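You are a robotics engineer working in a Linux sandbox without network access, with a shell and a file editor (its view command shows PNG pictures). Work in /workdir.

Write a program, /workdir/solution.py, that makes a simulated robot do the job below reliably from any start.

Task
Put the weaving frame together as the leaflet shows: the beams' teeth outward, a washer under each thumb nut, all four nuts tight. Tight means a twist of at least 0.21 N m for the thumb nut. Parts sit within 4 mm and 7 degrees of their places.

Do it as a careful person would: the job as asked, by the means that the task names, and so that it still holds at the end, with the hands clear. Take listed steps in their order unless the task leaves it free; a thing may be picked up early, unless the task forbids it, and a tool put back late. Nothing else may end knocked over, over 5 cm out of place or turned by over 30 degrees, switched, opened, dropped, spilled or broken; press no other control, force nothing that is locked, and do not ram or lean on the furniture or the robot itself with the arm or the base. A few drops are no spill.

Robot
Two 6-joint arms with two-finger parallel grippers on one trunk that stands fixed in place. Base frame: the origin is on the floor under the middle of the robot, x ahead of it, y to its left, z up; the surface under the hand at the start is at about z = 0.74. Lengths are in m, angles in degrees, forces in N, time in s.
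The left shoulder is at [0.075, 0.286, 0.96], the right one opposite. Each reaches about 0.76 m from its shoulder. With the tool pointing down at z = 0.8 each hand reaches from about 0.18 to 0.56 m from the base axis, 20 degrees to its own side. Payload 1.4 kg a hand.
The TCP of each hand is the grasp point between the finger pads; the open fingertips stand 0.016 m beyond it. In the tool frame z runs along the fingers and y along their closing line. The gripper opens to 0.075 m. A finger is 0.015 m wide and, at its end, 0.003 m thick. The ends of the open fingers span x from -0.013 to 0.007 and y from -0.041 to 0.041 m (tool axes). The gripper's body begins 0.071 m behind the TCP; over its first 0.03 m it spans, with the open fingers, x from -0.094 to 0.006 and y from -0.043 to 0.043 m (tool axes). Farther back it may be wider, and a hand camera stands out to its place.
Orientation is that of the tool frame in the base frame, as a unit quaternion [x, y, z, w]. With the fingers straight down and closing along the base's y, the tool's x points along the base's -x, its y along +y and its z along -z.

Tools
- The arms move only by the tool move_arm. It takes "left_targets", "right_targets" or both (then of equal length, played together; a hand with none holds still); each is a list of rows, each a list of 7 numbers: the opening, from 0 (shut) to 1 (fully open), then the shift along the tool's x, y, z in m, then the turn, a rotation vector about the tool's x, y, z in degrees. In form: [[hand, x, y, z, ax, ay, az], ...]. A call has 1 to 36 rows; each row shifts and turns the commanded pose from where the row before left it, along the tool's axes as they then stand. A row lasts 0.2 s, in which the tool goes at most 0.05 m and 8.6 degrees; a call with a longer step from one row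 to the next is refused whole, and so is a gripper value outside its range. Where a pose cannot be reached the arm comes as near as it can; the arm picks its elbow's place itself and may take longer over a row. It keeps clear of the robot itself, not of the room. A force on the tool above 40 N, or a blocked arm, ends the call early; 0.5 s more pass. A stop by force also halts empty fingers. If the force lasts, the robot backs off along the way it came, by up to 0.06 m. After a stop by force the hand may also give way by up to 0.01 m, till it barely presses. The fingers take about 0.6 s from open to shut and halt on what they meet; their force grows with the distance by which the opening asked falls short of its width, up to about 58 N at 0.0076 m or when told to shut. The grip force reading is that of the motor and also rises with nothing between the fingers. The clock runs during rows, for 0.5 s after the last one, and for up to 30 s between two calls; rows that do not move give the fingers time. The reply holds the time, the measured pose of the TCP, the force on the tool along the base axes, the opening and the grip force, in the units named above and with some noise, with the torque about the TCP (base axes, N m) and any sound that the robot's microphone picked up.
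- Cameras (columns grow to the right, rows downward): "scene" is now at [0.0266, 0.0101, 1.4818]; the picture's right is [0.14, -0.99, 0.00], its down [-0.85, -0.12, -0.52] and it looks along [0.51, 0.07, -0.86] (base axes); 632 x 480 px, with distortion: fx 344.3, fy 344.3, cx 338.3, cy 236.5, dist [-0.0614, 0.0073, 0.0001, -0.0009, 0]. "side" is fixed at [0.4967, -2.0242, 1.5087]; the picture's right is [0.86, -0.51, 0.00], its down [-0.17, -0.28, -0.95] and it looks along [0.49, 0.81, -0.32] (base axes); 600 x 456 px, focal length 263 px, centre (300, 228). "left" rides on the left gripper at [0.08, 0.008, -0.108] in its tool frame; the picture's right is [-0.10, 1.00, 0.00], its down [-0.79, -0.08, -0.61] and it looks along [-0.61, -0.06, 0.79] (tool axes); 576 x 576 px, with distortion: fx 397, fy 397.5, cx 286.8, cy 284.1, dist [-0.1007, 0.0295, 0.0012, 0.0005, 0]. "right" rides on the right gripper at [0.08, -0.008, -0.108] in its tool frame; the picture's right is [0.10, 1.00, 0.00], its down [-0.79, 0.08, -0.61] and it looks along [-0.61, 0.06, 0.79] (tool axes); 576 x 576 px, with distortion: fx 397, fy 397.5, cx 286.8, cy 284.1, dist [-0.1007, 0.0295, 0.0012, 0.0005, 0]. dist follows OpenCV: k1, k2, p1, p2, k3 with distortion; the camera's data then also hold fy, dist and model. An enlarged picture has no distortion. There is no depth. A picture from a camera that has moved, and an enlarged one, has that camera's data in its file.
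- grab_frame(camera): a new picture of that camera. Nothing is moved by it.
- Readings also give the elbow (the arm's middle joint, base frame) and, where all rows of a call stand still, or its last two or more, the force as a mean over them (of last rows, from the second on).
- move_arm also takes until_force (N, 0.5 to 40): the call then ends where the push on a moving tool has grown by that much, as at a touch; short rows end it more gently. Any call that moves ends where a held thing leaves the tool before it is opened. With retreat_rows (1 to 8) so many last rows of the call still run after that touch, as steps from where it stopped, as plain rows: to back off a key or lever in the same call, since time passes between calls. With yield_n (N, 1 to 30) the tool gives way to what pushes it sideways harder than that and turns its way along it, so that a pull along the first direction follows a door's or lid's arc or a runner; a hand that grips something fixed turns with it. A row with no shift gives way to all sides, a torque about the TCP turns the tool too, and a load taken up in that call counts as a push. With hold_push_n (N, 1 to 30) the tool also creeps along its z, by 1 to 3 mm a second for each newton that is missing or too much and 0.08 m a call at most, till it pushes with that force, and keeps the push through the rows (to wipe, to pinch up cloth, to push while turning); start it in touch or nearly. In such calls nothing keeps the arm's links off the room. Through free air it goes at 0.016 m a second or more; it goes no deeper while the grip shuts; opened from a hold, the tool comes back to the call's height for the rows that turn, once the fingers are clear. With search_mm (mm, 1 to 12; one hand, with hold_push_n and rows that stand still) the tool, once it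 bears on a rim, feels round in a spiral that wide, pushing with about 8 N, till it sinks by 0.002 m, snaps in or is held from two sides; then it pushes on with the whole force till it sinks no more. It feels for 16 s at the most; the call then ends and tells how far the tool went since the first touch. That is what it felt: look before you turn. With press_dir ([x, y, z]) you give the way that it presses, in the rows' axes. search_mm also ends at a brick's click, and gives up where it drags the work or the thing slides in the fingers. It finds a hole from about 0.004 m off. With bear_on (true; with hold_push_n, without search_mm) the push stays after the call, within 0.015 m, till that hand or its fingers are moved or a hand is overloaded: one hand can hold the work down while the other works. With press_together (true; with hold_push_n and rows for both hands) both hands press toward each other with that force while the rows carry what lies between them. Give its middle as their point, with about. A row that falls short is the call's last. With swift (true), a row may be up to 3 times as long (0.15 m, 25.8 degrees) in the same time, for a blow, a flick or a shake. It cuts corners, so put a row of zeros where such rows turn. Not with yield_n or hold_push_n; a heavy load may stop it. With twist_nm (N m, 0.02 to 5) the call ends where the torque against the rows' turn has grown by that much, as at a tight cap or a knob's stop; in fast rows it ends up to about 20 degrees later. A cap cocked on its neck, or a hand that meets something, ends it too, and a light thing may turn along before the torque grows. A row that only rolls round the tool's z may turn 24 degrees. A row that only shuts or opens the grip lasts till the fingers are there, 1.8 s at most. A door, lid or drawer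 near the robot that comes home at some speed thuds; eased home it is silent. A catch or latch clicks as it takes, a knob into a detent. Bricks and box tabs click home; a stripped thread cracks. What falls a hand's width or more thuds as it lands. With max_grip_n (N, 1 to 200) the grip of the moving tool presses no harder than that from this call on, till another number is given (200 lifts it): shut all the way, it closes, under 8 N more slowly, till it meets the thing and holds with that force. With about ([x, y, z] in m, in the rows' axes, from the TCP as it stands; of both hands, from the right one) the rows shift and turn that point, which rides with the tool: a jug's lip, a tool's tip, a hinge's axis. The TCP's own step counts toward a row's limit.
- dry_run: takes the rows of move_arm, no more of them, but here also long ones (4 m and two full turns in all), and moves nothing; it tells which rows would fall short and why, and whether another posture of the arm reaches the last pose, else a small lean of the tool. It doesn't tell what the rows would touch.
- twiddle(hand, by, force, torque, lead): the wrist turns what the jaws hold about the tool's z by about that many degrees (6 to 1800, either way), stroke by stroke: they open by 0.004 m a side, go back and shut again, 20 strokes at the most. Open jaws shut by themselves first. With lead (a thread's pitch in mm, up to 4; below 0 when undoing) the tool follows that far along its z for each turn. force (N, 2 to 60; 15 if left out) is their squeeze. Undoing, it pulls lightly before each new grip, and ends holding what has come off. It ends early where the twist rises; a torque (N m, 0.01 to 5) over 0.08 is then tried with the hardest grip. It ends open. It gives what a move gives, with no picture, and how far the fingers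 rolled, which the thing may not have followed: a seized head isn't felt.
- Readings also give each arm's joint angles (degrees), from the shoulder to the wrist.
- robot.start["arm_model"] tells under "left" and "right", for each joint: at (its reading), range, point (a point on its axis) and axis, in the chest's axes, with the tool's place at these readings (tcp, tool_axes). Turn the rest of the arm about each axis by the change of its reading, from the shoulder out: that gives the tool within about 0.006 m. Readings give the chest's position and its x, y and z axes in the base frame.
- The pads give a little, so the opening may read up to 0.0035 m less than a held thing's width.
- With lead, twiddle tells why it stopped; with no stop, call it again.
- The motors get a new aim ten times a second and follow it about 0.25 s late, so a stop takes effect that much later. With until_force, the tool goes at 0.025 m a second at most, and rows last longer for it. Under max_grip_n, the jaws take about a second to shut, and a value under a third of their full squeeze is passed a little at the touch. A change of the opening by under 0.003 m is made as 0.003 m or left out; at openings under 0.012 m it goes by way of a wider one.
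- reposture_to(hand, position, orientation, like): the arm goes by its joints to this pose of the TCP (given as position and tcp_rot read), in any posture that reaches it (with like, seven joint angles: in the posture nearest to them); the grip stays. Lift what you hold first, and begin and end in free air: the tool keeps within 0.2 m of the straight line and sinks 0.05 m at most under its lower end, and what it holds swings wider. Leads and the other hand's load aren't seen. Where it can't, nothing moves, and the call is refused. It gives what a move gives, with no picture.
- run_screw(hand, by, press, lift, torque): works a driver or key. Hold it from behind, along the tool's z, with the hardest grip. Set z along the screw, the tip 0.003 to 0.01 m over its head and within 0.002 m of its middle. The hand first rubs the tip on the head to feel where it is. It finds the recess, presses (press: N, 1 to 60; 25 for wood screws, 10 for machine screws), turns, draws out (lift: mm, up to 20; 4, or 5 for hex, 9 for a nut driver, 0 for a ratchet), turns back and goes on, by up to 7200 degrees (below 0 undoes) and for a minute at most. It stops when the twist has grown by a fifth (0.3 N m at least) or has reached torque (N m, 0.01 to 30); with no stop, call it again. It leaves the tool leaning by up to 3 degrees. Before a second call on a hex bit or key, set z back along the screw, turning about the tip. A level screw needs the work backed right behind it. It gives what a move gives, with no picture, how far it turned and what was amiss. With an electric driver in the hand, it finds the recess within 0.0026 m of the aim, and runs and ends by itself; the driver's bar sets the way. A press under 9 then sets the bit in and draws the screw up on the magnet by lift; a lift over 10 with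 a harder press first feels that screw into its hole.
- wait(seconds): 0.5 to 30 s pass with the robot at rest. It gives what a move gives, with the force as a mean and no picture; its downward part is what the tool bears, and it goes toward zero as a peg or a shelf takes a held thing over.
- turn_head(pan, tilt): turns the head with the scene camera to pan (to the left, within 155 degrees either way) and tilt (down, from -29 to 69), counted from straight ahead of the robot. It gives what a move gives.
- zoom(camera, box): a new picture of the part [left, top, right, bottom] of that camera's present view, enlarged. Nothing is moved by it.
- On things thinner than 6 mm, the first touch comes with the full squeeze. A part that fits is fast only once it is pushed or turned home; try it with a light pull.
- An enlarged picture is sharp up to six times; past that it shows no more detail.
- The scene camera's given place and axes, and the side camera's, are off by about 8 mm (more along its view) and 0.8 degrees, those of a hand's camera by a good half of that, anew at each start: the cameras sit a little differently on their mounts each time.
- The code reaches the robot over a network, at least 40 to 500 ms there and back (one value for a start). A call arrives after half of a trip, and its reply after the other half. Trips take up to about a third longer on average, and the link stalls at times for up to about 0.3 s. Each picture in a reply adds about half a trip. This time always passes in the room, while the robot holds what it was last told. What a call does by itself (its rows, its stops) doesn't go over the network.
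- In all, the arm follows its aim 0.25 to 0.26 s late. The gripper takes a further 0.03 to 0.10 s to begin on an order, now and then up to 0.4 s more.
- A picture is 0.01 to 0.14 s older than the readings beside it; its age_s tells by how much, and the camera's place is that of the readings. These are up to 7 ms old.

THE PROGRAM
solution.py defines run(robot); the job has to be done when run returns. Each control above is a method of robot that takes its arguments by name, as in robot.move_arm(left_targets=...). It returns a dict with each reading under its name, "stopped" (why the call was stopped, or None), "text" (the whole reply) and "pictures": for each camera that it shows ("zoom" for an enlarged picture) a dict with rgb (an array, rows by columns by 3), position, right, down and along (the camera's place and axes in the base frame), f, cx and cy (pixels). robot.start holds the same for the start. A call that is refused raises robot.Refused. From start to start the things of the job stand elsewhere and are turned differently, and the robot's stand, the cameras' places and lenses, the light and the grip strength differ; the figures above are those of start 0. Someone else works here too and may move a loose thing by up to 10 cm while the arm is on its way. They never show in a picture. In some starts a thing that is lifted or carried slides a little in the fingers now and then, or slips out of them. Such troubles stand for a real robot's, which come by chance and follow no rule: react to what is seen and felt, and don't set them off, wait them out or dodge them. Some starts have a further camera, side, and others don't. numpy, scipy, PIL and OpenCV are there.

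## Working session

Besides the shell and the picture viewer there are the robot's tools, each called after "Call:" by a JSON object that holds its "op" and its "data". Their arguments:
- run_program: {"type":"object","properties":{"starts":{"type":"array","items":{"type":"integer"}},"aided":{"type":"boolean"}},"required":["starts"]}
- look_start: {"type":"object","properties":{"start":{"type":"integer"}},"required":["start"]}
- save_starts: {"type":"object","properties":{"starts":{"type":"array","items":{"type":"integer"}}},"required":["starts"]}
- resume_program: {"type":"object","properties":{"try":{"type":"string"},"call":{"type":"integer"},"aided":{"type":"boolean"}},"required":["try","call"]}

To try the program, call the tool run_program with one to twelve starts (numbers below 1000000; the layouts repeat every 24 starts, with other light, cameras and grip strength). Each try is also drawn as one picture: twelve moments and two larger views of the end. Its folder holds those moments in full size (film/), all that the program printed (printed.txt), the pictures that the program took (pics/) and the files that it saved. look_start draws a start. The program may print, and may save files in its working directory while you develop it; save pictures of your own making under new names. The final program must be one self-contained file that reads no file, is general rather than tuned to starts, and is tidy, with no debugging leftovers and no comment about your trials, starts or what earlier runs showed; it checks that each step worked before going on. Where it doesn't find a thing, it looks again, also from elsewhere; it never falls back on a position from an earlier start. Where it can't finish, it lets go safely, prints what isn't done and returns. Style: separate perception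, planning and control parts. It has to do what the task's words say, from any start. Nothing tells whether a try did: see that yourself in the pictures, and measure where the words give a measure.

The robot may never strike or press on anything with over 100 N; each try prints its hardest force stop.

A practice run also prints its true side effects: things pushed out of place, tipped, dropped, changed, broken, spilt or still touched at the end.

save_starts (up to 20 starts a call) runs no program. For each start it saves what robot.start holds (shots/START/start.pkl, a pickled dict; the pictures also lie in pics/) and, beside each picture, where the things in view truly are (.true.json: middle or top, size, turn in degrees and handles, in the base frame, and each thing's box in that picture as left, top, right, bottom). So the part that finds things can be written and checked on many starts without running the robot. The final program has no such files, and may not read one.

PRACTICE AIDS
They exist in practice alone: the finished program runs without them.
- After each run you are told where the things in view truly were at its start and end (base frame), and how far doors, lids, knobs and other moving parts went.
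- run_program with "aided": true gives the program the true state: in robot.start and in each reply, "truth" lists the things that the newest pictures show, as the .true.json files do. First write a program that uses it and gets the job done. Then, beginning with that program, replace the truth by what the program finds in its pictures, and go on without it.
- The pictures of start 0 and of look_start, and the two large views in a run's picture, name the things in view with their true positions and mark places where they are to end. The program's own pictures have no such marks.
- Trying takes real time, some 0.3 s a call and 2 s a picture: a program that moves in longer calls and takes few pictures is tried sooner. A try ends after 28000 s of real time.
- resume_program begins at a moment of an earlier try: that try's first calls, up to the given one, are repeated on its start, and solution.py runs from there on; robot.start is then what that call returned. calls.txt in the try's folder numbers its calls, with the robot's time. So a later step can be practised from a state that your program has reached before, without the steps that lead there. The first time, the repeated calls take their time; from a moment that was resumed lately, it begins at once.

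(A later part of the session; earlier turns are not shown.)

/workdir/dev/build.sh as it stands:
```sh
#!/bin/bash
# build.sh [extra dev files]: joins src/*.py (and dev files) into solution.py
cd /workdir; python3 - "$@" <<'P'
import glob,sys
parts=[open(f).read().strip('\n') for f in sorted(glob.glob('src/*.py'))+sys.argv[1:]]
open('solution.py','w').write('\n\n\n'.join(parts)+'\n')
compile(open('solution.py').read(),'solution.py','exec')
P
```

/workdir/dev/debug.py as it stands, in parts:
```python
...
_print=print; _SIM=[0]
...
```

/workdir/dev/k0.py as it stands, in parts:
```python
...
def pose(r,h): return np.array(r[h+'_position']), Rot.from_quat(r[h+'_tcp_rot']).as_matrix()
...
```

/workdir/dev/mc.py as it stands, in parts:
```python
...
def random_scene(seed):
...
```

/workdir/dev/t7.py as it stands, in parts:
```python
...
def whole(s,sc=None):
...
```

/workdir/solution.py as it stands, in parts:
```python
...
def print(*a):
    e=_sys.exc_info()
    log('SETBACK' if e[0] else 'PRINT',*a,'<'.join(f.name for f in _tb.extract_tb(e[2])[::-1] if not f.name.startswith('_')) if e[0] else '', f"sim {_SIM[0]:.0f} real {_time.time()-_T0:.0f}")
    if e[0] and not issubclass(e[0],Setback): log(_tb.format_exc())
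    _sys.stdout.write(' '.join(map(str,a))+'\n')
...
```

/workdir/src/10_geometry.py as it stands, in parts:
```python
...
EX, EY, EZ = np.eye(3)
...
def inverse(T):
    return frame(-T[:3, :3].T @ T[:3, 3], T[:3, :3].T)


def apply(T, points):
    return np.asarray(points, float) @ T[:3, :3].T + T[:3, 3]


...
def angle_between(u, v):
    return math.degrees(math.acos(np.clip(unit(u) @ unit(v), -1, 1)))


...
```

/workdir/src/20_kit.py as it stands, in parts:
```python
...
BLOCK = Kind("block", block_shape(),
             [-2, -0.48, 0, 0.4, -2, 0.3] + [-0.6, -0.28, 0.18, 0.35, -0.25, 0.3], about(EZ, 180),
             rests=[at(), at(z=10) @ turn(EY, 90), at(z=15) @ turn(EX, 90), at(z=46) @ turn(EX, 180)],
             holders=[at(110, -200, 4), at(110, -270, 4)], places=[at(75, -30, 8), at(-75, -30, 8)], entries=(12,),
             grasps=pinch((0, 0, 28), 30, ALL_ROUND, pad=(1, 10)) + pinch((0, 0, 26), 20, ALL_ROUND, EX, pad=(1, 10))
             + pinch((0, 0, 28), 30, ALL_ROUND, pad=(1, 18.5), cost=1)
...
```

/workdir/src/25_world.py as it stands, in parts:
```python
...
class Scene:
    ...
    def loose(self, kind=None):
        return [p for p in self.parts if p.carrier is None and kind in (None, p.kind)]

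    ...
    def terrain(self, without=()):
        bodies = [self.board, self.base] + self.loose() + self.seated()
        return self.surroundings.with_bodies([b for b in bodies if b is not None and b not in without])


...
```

```bash
cd /workdir; cat dev/fake.py; cat dev/t7.py; cat dev/debug.py
```

```text
# a kinematic stand-in for the robot; looks change nothing. For checking plans, paths and program flow offline.
REPLAY=True
import os; os.makedirs('/tmp/fk',exist_ok=True); os.chdir('/tmp/fk')
exec(open('/workdir/dev/t5.py').read().split("if __name__")[0])
class Fake:
    class Refused(Exception): pass
    def __init__(s):
        s.start=pickle.load(open('/workdir/shots/0/start.pkl','rb')); s.T={x:frame(s.start[x+'_position'],Rotation.from_quat(s.start[x+'_tcp_rot']).as_matrix()) for x in('left','right')}
        s.open={'left':.075,'right':.075}; s.width=0; s.t=0; s.n=0; s.left=6*360; s.link={x:Linkage(s.start['arm_model'][x],np.array(s.start['chest position'],float)) for x in s.T}; s.warn=set()
    def reply(s,stopped=None):
        s.t+=.65; s.n+=1; r={'stopped':stopped,'time_s':s.t,'text':'','pictures':{}}
        for x in s.T: r.update({x+'_position':s.T[x][:3,3],x+'_tcp_rot':Rotation.from_matrix(s.T[x][:3,:3]).as_quat(),x+'_opening':s.open[x],x+'_contact_force':[0,0,0],x+'_wrist_torque':[0,0,min(max(-s.left*.02,.04),.8)]})
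        return r
    def move_arm(s,left_targets=None,right_targets=None,swift=False,twist_nm=None,**k):
        x='left' if left_targets else 'right'; rows=left_targets or right_targets; assert 0<len(rows)<=36
        for g,*r in rows:
            assert 0<=g<=1 and np.linalg.norm(r[:3])<=.05*(3 if swift else 1) and np.linalg.norm(r[3:])<=8.6*(3 if swift else 1),r
            s.T[x]=s.T[x]@frame(r[:3],rot(np.radians(r[3:]))); s.t+=.2; s.open[x]=max(g*.075,s.width-.002)
            if s.link[x].margin(s.link[x].angles(s.T[x])[None])[0]<-2: s.warn.add(f'limit@{s.n}')
            if s.width==.029 and g*.075<.027:
                s.left-=np.linalg.norm(r[3:])
                if twist_nm and s.left<-20: return s.reply('twist')
        return s.reply()
    def wait(s,seconds): s.t+=seconds; return s.reply()
def faked(s,sc=None):
    sc=sc or scene_of(s)[0]; r=Fake(); arms=[Arm(r,x) for x in('left','right')]; arms[0].partner,arms[1].partner=arms[::-1]
    for a in arms: a.calibration.values*=0
    if os.environ.get('ADV'):
        for a,v in zip(arms,pickle.load(open('/workdir/dev/adverse.pkl','rb')).values()): a.calibration.values=v.copy(); a.calibration.values[18]=-float(os.environ['ADV'])/1000
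    e=Eyes(r,sc); return Hands(sc,arms,e),r
def _look(self,arm,focus=None,pressing=False): self.robot.reply(); return 1.0
Eyes.look=_look
_take=Hands.take
def _take2(self,m): self.eyes.robot.width=m.width; return _take(self,m)
Hands.take=_take2
_si=Screwing.__init__
def _si2(self,h,n): h.eyes.robot.width=.029; h.eyes.robot.left=6*360; _si(self,h,n)
Screwing.__init__=_si2
exec(open('/workdir/dev/fake.py').read())
out=[]
_c=Hands.carry
def _c2(self,m):
    p=m.part
    if isinstance(m,Slide): out.append(f"{p.kind.name[:2]}{m.arm.side[0].upper()}{angle_between((p.pose@m.hook)[:3,2],-EZ):.0f}SLIDE{np.round(m.shift[:2]*100).astype(int)}")
    else: out.append(f"{p.kind.name[:2]}{m.arm.side[0].upper()}{angle_between((p.pose@m.grasp)[:3,2],-EZ):.0f}>{'s' if m.place is None else m.place}({m.cost:.0f})")
    _c(self,m)
Hands.carry=_c2
_r=Screwing.run
def _r2(self): out.append(f'T{self.arm.side[0]}{self.plan.span}'); _r(self)
Screwing.run=_r2
def _fa(self,arm,part):
    d=self.scene.terrain([part]).grown(-.003).clearance(Terrain.underside(part.kind.shape,part.pose))
    if d>0: part.put(shifted(part.pose,-EZ*d))
    return True
Eyes.find_again=_fa
def whole(s,sc=None):
    h,r=faked(s,sc); j=Job(r); j.scene,j.arms,j.eyes,j.hands=h.scene,h.arms,h.eyes,h; out.clear(); t0=time.time()
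    try:
        h.clear()
        while j.to_do():
            st=j.to_do()[0]
            j.fill(st) if isinstance(st,Kind) else Screwing(h,st).run()
        h.clear()
    except Setback as e: out.append(f'SETBACK {e}')
    print(s,*out,f'sim {r.t:.0f}s cpu {time.time()-t0:.0f}s',*r.warn,flush=True)
if __name__=='__main__':
  for s in D:
    if not any(a.isdigit() for a in sys.argv) or str(s) in sys.argv: whole(s)


# ---- development only ----
import time as _time, pickle as _pickle, sys as _sys, traceback as _tb
np.set_printoptions(linewidth=200,suppress=True,precision=1)
_N=[0]; _T0=_time.time(); _ROBOT=[None]; _CALLS=[0]
_LOG=open('log.txt','w'); _REC=None if globals().get('REPLAY') else open('record.pkl','wb')
_print=print; _SIM=[0]
def log(*a): _print(f'[{_CALLS[0]}]',*a,file=_LOG,flush=True)
def _record(n,k,r):
    if _REC is None: return
    if isinstance(r,dict): r=dict(r,pictures={c:dict(p,rgb=cv2.imencode('.png',np.asarray(p['rgb'],np.uint8),[cv2.IMWRITE_PNG_COMPRESSION,1])[1]) for c,p in (r.get('pictures') or {}).items()})
    _pickle.dump((n,k,r),_REC); _REC.flush()
class _P(_pickle.Pickler):
    def persistent_id(s,o):
        if isinstance(o,Proxy): return 'robot'
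        if isinstance(o,Kind): return o.name.upper()
        if isinstance(o,type) and globals().get(o.__name__) is o: return o.__name__
class _PL(_P):
    def persistent_id(s,o):
        if isinstance(o,np.ndarray) and o.nbytes>500000 and o.ndim>1: return 'None'
        return _P.persistent_id(s,o)
class _U(_pickle.Unpickler):
    def persistent_load(s,i): return _ROBOT[0] if i=='robot' else None if i=='None' else globals()[i]
def snapshot(o):
    if _REC is None: return
    for a in o.arms: a.view=None
    with open(f'snap{_CALLS[0]:04d}.pkl','wb') as f: _P(f).dump((_N[0],o))
def restore(path):
    _N[0],o=_U(open(path,'rb')).load(); _CALLS[0]=int(path[-8:-4]); o.arms[0].partner,o.arms[1].partner=o.arms[::-1]; return o
_NAMES={'toothed warp beam':'beam','heddle block':'block','grooved heddle bar':'bar','weaving comb':'comb','thick washer':'washer','thumb nut':'nut','frame base':'base','weaving frame board':'board'}
class Proxy:
    def __init__(s,r): s._r=r; s.start=r.start; s.Refused=r.Refused; s.last=None; _ROBOT[0]=s; _record('start',{},r.start)
    def __getattr__(s,n):
        f=getattr(s._r,n)
        def g(**k):
            try: r=f(**k)
            except s.Refused as e:
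                log('REFUSED',n,e); _record(n,k,str(e)); raise
            _CALLS[0]+=1; s.last=r; _record(n,k,r); _SIM[0]=r.get('time_s',_SIM[0])
            if r.get('stopped'): log('STOP',n,r['stopped'])
            for l in r.get('text','').split('\n'):
                if any(w in l for w in('sound','heard','thud','click','crack')): log('SOUND',l)
            return r
        return g
_go=Eyes.go_over
def _go2(self,arm,picture,focus=None,pressing=False):
    t=_time.time(); pre=arm.calibration.estimate()[0]; fp=None if focus is None else focus.local
    m=None; _LAST[:]=0,0,0,0
    if _REC is not None:
        with open(f'look{_N[0]+1:03d}.pkl','wb') as f: _PL(f).dump((self,arm,picture,focus,pressing,cv2.imencode('.png',picture.rgb,[cv2.IMWRITE_PNG_COMPRESSION,1])[1]))
    try:
        m=_go(self,arm,picture,focus,pressing); return m
    finally:
        st=step_between(pre,arm.pose); _N[0]+=1; txt=''
        if focus is not None:
            d=step_between(fp,focus.local); txt=f'm {m if m is None else round(m,2)} d {np.linalg.norm(d[:3])*1000:.1f}/{np.degrees(np.linalg.norm(d[3:])):.1f}'
            if focus.carrier is not None and focus.kind.places:
                pl=min(range(len(focus.kind.places)),key=lambda i:np.linalg.norm(self.scene.place_pose(focus.kind,i)[:3,3]-focus.pose[:3,3]))
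                g=focus.kind.nearest(self.scene.place_pose(focus.kind,pl),focus.pose); e=step_between(g,focus.pose)
                if np.linalg.norm(e[:2])<.01: txt+=f' P {e[:3]*1000} {np.degrees(np.linalg.norm(e[3:])):.1f}'
        log(f'{arm.side[0]}{_N[0]}{"z"*int(picture.focal[0]>500)} {_LAST[0]:.2f}/{_LAST[1]:.0f} b{_LAST[2]:.1f}/{_LAST[3]:.0f} t {np.linalg.norm(st[:3])*1000:.1f}/{np.degrees(np.linalg.norm(st[3:])):.1f}',txt)
        C=arm.pose@arm.mount; Ci=inverse(C); sc=self.scene
        bodies=[sc.board,sc.base]+sc.parts; scen=[(b.kind.shape,Ci@b.pose,-1e-4) for b in bodies]+[(arm.shape,inverse(arm.mount),.8e-3)]
        im=picture.rgb.copy()
        for b,(s_,T,_) in zip(bodies,scen):
            if picture.may_show(s_,T):
                for p in Trace(picture,s_,T,scen,5).pixels: cv2.circle(im,tuple(np.round(p*16).astype(int).tolist()),12,(0,255,0) if b is focus else (255,0,255),-1,cv2.LINE_AA,4)
        for p in picture.project(apply(inverse(arm.mount),np.concatenate([s.corners for s in arm.shape.solids[:2]]))): cv2.circle(im,tuple(np.round(p*16).astype(int).tolist()),24,(0,255,255),-1,cv2.LINE_AA,4)
        cv2.imwrite(f'look{_N[0]:03d}.jpg',im[...,::-1])
Eyes.go_over=_go2
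_LAST=[0,0,0,0]; _run=Fit.run
def _run2(self,s):
    r=_run(self,s)
    if len(self.things)>1 and self.viewer.support>_LAST[0]: _LAST[:]=self.viewer.support,self.viewer.count,self.things[1].presence,self.things[1].count
    return r
Fit.run=_run2
_carry=Hands.carry
def _carry2(self,m):
    snapshot(self)
    if isinstance(m,Slide):
        log('SLIDE',m.arm.side,m.part.kind.name,m.part.middle*1000,'by',m.shift*1000,'lean %.0f'%angle_between((m.part.pose@m.hook)[:3,2],-EZ)); _carry(self,m); log('slid to',m.part.middle*1000,m.part.level); return
    T=m.part.pose@m.grasp
    log('MOVE',m.arm.side,m.part.kind.name,'from',m.part.middle*1000,'cost %.1f'%m.cost,'lean %.0f'%angle_between(T[:3,2],-EZ),'w',m.width,'to',m.place if m.stopover is None else (m.stopover[:3,3]*1000,round(heading(m.stopover[:3,0])),round(angle_between(m.stopover[:3,2],EZ))),f't={_time.time()-_T0:.0f}')
    return _carry(self,m)
Hands.carry=_carry2
_survey=Eyes.survey
def _survey2(self):
    t=_time.time(); _survey(self)
    log('SURVEY %.0fs'%(_time.time()-t),'base',self.scene.base.pose[:2,3]*1000,'; '.join(f"{p.kind.name}{'' if p.level else '~'} {np.round(p.middle*1000).astype(int)}" for p in self.scene.loose()),'seated',len(self.scene.seated()))
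    h=self.scene.terrain().heights; cv2.imwrite('terrain.png',np.clip((h[::-1,::-1]-.73)*2000,0,255).astype(np.uint8))
Eyes.survey=_survey2
_play=Arm.play
def _play2(self,rows,trust,**k):
    _play(self,rows,trust,**k)
    if _sys._getframe(1).f_code.co_name=='tighten' and self.twist>.15: log('T',self.twist,self.opening)
    if 'twist_nm' in k:
        r=self.robot.last; s=self.side; log(f"S {len(rows)} {'swift' if k.get('swift') else ''} o{r[s+'_opening']*1000:.1f} T{r[s+'_wrist_torque'][2]} F{np.array(r[s+'_contact_force'])} H{r[self.partner.side+'_contact_force'][2]} t{r['time_s']:.0f}/{_time.time()-_T0:.0f}")
Arm.play=_play2
_srun=Screwing.run
def _srun2(self):
    snapshot(self.hands); p=self.plan; log('SCREW',self.nut.place,p.arm.side,p.span,'lean %.0f'%angle_between(p.grasp[:3,2],-EZ),'hold',p.hold[:3,3]*1000,'cost %.1f'%p.cost); return _srun(self)
Screwing.run=_srun2
_fa=Eyes.find_again
def _fa2(self,arm,part):
    t=_time.time(); a=part.pose; ok=_fa(self,arm,part); log(ok,'FOUND AGAIN %.0f/%.0f'%(gap(a,part.kind.nearest(part.pose,a))[0]*1000,gap(a,part.kind.nearest(part.pose,a))[1]),part.level,'%.0fs'%(_time.time()-t))
    return ok
Eyes.find_again=_fa2
def print(*a):
    e=_sys.exc_info()
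    log('SETBACK' if e[0] else 'PRINT',*a,'<'.join(f.name for f in _tb.extract_tb(e[2])[::-1] if not f.name.startswith('_')) if e[0] else '', f"sim {_SIM[0]:.0f} real {_time.time()-_T0:.0f}")
    if e[0] and not issubclass(e[0],Setback): log(_tb.format_exc())
    _sys.stdout.write(' '.join(map(str,a))+'\n')
_realrun=run
def run(robot):
    robot=Proxy(robot)
    if robot.start['time_s']==0: return _realrun(robot)
    path=open('/workdir/dev/resume.txt').read().strip(); h=restore(path); open('first.txt','w').write(str(_CALLS[0]))
    for a in h.arms:
        old=a.reading; a.note(robot.start); log('resync',gap(old,a.reading))
        if gap(old,a.reading)[0]>.003: a.aim=a.reading
    j=Job.__new__(Job); j.robot,j.scene,j.arms,j.eyes,j.hands,j.calibrated=robot,h.scene,h.arms,h.eyes,h,True
    lo=j.look_over
    def once(): j.look_over=lo
    j.look_over=once; j.work(); h.clear(); j.report()
```

```bash
cd /workdir; export OMP_NUM_THREADS=1 OPENBLAS_NUM_THREADS=1; dev/build.sh dev/debug.py; cat > dev/mc2.py <<'E'
exec(open('/workdir/dev/mc.py').read().split("if __name__=='__main__':\n  for seed")[0])
seed=int(sys.argv[1]); os.environ['ADV']='5' if seed%2 else ''
sc=random_scene(seed)
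def pic(sc):
    h=sc.terrain().heights[150:520,300:1100]; return cv2.applyColorMap(np.clip((h[::-1,::-1]-.735)*3800,0,255).astype(np.uint8),cv2.COLORMAP_TURBO)
a=pic(sc)
for p in sc.loose(BLOCK): _print(p.level,apply(inverse(sc.board.pose),p.middle)*1000,angle_between(p.pose[:3,2],EZ))
whole(f'{seed}',sc)
for p in sc.loose(BLOCK): _print(p.level,apply(inverse(sc.board.pose),p.middle)*1000,angle_between(p.pose[:3,2],EZ))
cv2.imwrite('/workdir/pics/s.png',np.vstack([a,pic(sc)]))
E
python3 dev/mc2.py 21
```

```text
Traceback (most recent call last):
  File "/workdir/dev/mc2.py", line 7, in <module>
    for p in sc.loose(BLOCK): _print(p.level,apply(inverse(sc.board.pose),p.middle)*1000,angle_between(p.pose[:3,2],EZ))
                              ^^^^^^
NameError: name '_print' is not defined. Did you mean: 'print'?
```

```bash
cd /workdir; export OMP_NUM_THREADS=1 OPENBLAS_NUM_THREADS=1; sed -i 's/_print/print/g' dev/mc2.py; python3 dev/mc2.py 21
```

```text
True [-111.84 -168.85   23.  ] 0.0
True [ 128.72 -144.98   10.  ] 90.00005946551929
21 blR42SLIDE[2 0] blR47SLIDE[0 3] blR49SLIDE[-1  3] blL49SLIDE[ 2 -1] beL35>0(4) beL0>s(9) beL10>1(0) waR35>1(4) waR10>s(12) waL28>0(4) waR10>3(1) waR10>s(10) waL0>2(2) nuR1>1(4) nuL42>0(5) nuR0>3(0) nuR42>2(5) Tl120 Tr120 Tl90 Tr60 blL35>0(7) blL52SLIDE[ 0 -2] SETBACK no block can be taken to its place sim 974s cpu 43s
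True [ 165.03 -112.97   10.  ] 90.00005946551929
```

View /workdir/pics/s.png

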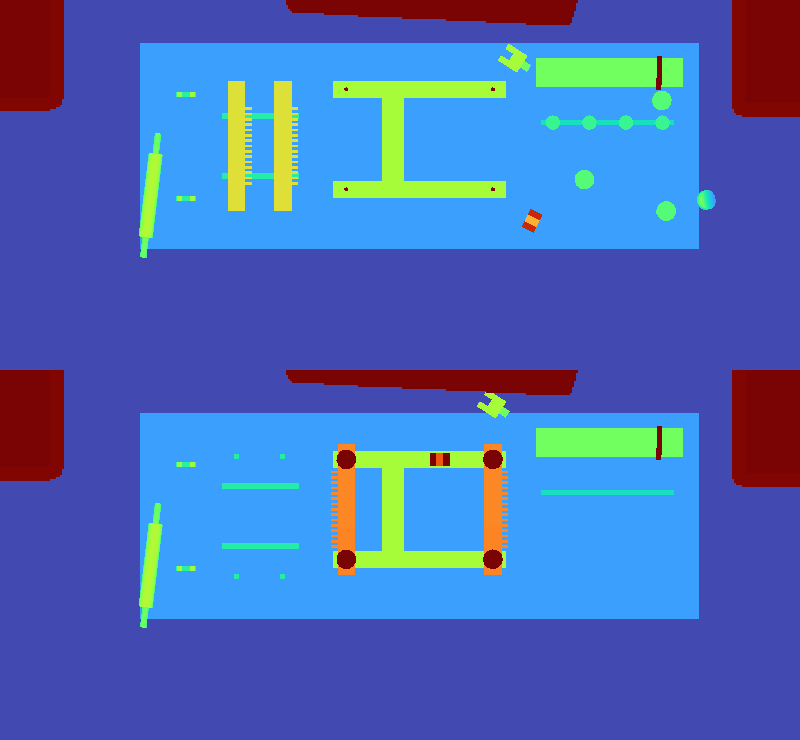

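```bash
cd /workdir; awk 'length>120{print FILENAME":"FNR": "length}' src/*.py | sed 's/src\///' | tr '\n' ' '; echo; dev/build.sh; python3 -m pyflakes solution.py 2>&1 | head; python3 - <<'E'
import ast,re,collections
src=open('/workdir/solution.py').read(); t=ast.parse(src)
names=set()
for n in ast.walk(t):
    if isinstance(n,(ast.FunctionDef,ast.ClassDef)): names.add(n.name)
    if isinstance(n,ast.Name) and isinstance(n.ctx,ast.Store) and n.id.isupper(): names.add(n.id)
    if isinstance(n,ast.Attribute) and isinstance(n.ctx,ast.Store): names.add(n.attr)
    if isinstance(n,(ast.Import,ast.ImportFrom)): names|={a.asname or a.name for a in n.names}
loads=collections.Counter(n.id if isinstance(n,ast.Name) else n.attr for n in ast.walk(t) if isinstance(n,(ast.Name,ast.Attribute)) and isinstance(n.ctx,ast.Load))
print([n for n in names if not loads[n]])
E
sed -n 268,296p src/30_vision.py
```

```text
20_kit.py:167: 122 25_world.py:66: 123 30_vision.py:62: 122 30_vision.py:139: 121 32_finding.py:66: 123 32_finding.py:177: 121 34_tracking.py:20: 128 34_tracking.py:119: 123 34_tracking.py:145: 122 34_tracking.py:202: 124 34_tracking.py:207: 121 34_tracking.py:218: 124 34_tracking.py:228: 123 50_planning.py:11: 122 50_planning.py:106: 125 50_planning.py:141: 126 50_planning.py:249: 123 50_planning.py:252: 127 50_planning.py:265: 128 50_planning.py:275: 128 50_planning.py:292: 121 50_planning.py:298: 123 50_planning.py:304: 126 50_planning.py:316: 128 65_handling.py:191: 124 65_handling.py:205: 122 65_handling.py:254: 126 
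python3.13: No module named pyflakes
['__len__', '__init__']
            unknown.spread = spread[6 * i:6 * i + 6, 6 * i:6 * i + 6]
        for i, thing in enumerate(self.things):
            thing.rim = np.concatenate([np.zeros((0, 2))] + [trace.beside(-2.5) for j, _, trace in traces if j == i])
        self.viewer.count = sum(thing.count for thing in self.things)
        self.viewer.support = sum(thing.count * thing.support for thing in self.things) / max(self.viewer.count, 1e-9)
        return self

    def normal_equations(self, traces, tolerance):
        unknowns = [self.viewer] + self.things
        H, g = np.zeros((6 * len(unknowns),) * 2), np.zeros(6 * len(unknowns))
        for i, unknown in enumerate(unknowns):
            H[6 * i:6 * i + 6, 6 * i:6 * i + 6] = unknown.stiffness
            g[6 * i:6 * i + 6] = unknown.stiffness @ step_between(unknown.prior, unknown.pose)
        camera = self.viewer.pose @ self.mount
        counts, matched = np.zeros((2, len(self.things), 2))
        for i, local, trace in traces:
            pose = self.things[i].pose
            misfit, weight, slope, seen = trace.equations(inverse(camera) @ pose @ local, tolerance)
            slope, points = slope @ camera[:3, :3].T, apply(camera, seen)
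            J = np.c_[-slope, np.cross(slope, points - self.viewer.pose[:3, 3]),
                      slope, np.cross(points - pose[:3, 3], slope)]
            index = np.r_[0:6, 6 * i + 6:6 * i + 12]
            worth = self.WORTH * weight
            swelling = worth * trace.outline / math.sqrt(worth @ trace.outline + self.BLUR ** -2)
            H[np.ix_(index, index)] += J.T @ (J * worth[:, None]) - np.outer(swelling @ J, swelling @ J)
            g[index] += J.T @ (misfit * worth) - (swelling @ J) * (swelling @ misfit)
            emphasis = np.c_[np.ones(len(trace)), np.where(trace.outline, 1, 0.25) * trace.distinct]
            counts[i] += trace.weight @ emphasis
            matched[i] += weight @ emphasis
```

```bash
cd /workdir; awk 'length>120{print FILENAME":"FNR": "$0}' src/*.py | sed 's/src\///; s/_[a-z]*.py//'; cat dev/ed.py
```

```text
20:167:         """Of the poses that look the same as `pose`, the one nearest to `like`; a nut's flats only count if asked for."""
25:66:         return np.concatenate([np.c_[cells * cls.CELL + cls.CORNER, bottom] for cells, bottom, _ in cls.columns(shape, T)])
30:62:                       for value, (low, high), blur in zip((red - green, blue - green, green), ranges, (0.05, 0.05, 0.15))]
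30:139:         self.weight, self.outline, self.distinct = shape.weight[self.edge], outline[self.edge], shape.distinct[self.edge]
32:66:     """The slide along the bar's axis with which its colour clearly fills its outline better: its grooves mislead edges."""
32:177:                 inner, outer = (self.relief.sums(likeness[None], np.zeros(len(rim), int), rim, np.ones(len(rim)), shifts)
34:20:         outline = picture.meets(camera, picture.project(apply(inverse(camera) @ part.pose, part.kind.shape.corners)), BENCH_TOP)
34:119:         found = finder.find_frame([(BASE.shape, np.eye(4))] + [(p.kind.shape, p.local) for p in scene.seated()], base.pose)
34:145:         """Takes a picture with a hand's camera and goes over it; if it does not fit, another one, once the hand rests."""
34:202:             focus.local = focus.local @ bar_slide(picture, inverse(camera) @ focus.pose, screens, range(-15, 16), ends=True)
34:207:         """The covariance that a body's pose starts a fit with, if things may have moved by `freedom` mm; a bar rolls."""
34:218:         screens += [(b.kind.shape, inverse(camera) @ b.pose, -0.2 * MM) for b in [scene.board, scene.base] + scene.seated()]
34:228:         falling, swinging = np.r_[arm.pose[2, :3] * [1, 0, 1], 0, 0, 0], np.r_[np.cross(EY, load.local[:3, 3] - pivot), EY]
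50:11:         axes = [np.linspace(a, b, int((b - a) / spacing) + 2) for a, b in zip(solid.corners.min(0), solid.corners.max(0))]
50:106:         free = cv2.distanceTransform((self.terrain.heights < BOARD_TOP + MM).astype(np.uint8), cv2.DIST_L2, 3) * Terrain.CELL
50:141:         goals = self.options([self.scene.place_pose(self.kind, place) @ at(z=self.kind.drop / 3 / MM) for place in places])[0]
50:249:     near = sorted((other for other in distances if other is not ideal.part and distances[other] < 0.16), key=distances.get)
50:252:         move = Planner(scene, arms, other).aside(spots) if best is None or gains[other] + Planner.REGRASP < best.cost else None
50:265:     return first_of(planner.sliding() for planner in planners if not np.isfinite(planner.options([planner.part.pose])[0]).any())
50:275:             before, after = (planner.options([part.pose])[0].min() for planner in (now, Planner(scene, arms, part, (), coming)))
50:292:     apart = np.linalg.norm(centres(arm, tools)[:, None, :, None] - centres(arm.partner, partner_tools)[:, None], axis=-1)
50:298:     SPOTS = [(x, y, 36) for x in (-45, 0, 45) for y in (-110, 110)] + [(x, y, 20) for x in (-75, 75) for y in (-65, 0, 70)]
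50:304:         holds = np.concatenate([at(*spot) @ spin @ touches((0, 15, 30, 42)) for spot in self.SPOTS for spin in headings[::2]])
50:316:                 strokes += [(worst[lean, first], span, lean, covered[first]) for lean, first in np.argwhere(np.isfinite(worst))]
65:191:                 circle = [tool_at(rim - 3.5 * MM, aim + turn(EZ, bearing)[:3, 0] * radius) for bearing in range(0, 480, 40)]
65:205:         local = inverse(scene.base.pose) @ self.hover(arm, [scene.place_pose(kind, place)], width, kind.entries[0] + 0.02)
65:254:             spot = arm.linkage.swivel * [1, 1, 0] + unit(out) * min(np.linalg.norm(out) - 0.06, 0.5) + EZ * (BOARD_TOP + 0.13)
def sub(f,a,b,n=1):
    f='/workdir/src/'+f if not f.startswith(('/','dev')) else f
    import glob
    f=glob.glob(f+'*')[0]; s=open(f).read(); assert s.count(a)>=1,(f,a); open(f,'w').write(s.replace(a,b) if n==0 else s.replace(a,b,n))
def cut(f,a,b,new):
    """replaces from a up to (not including) b; b=None: to the end"""
    import glob
    f=glob.glob('/workdir/src/'+f+'*' if not f.startswith(('/','dev')) else f)[0]; s=open(f).read(); i=s.index(a); j=len(s) if b is None else s.index(b,i+1); open(f,'w').write(s[:i]+new+s[j:])
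```

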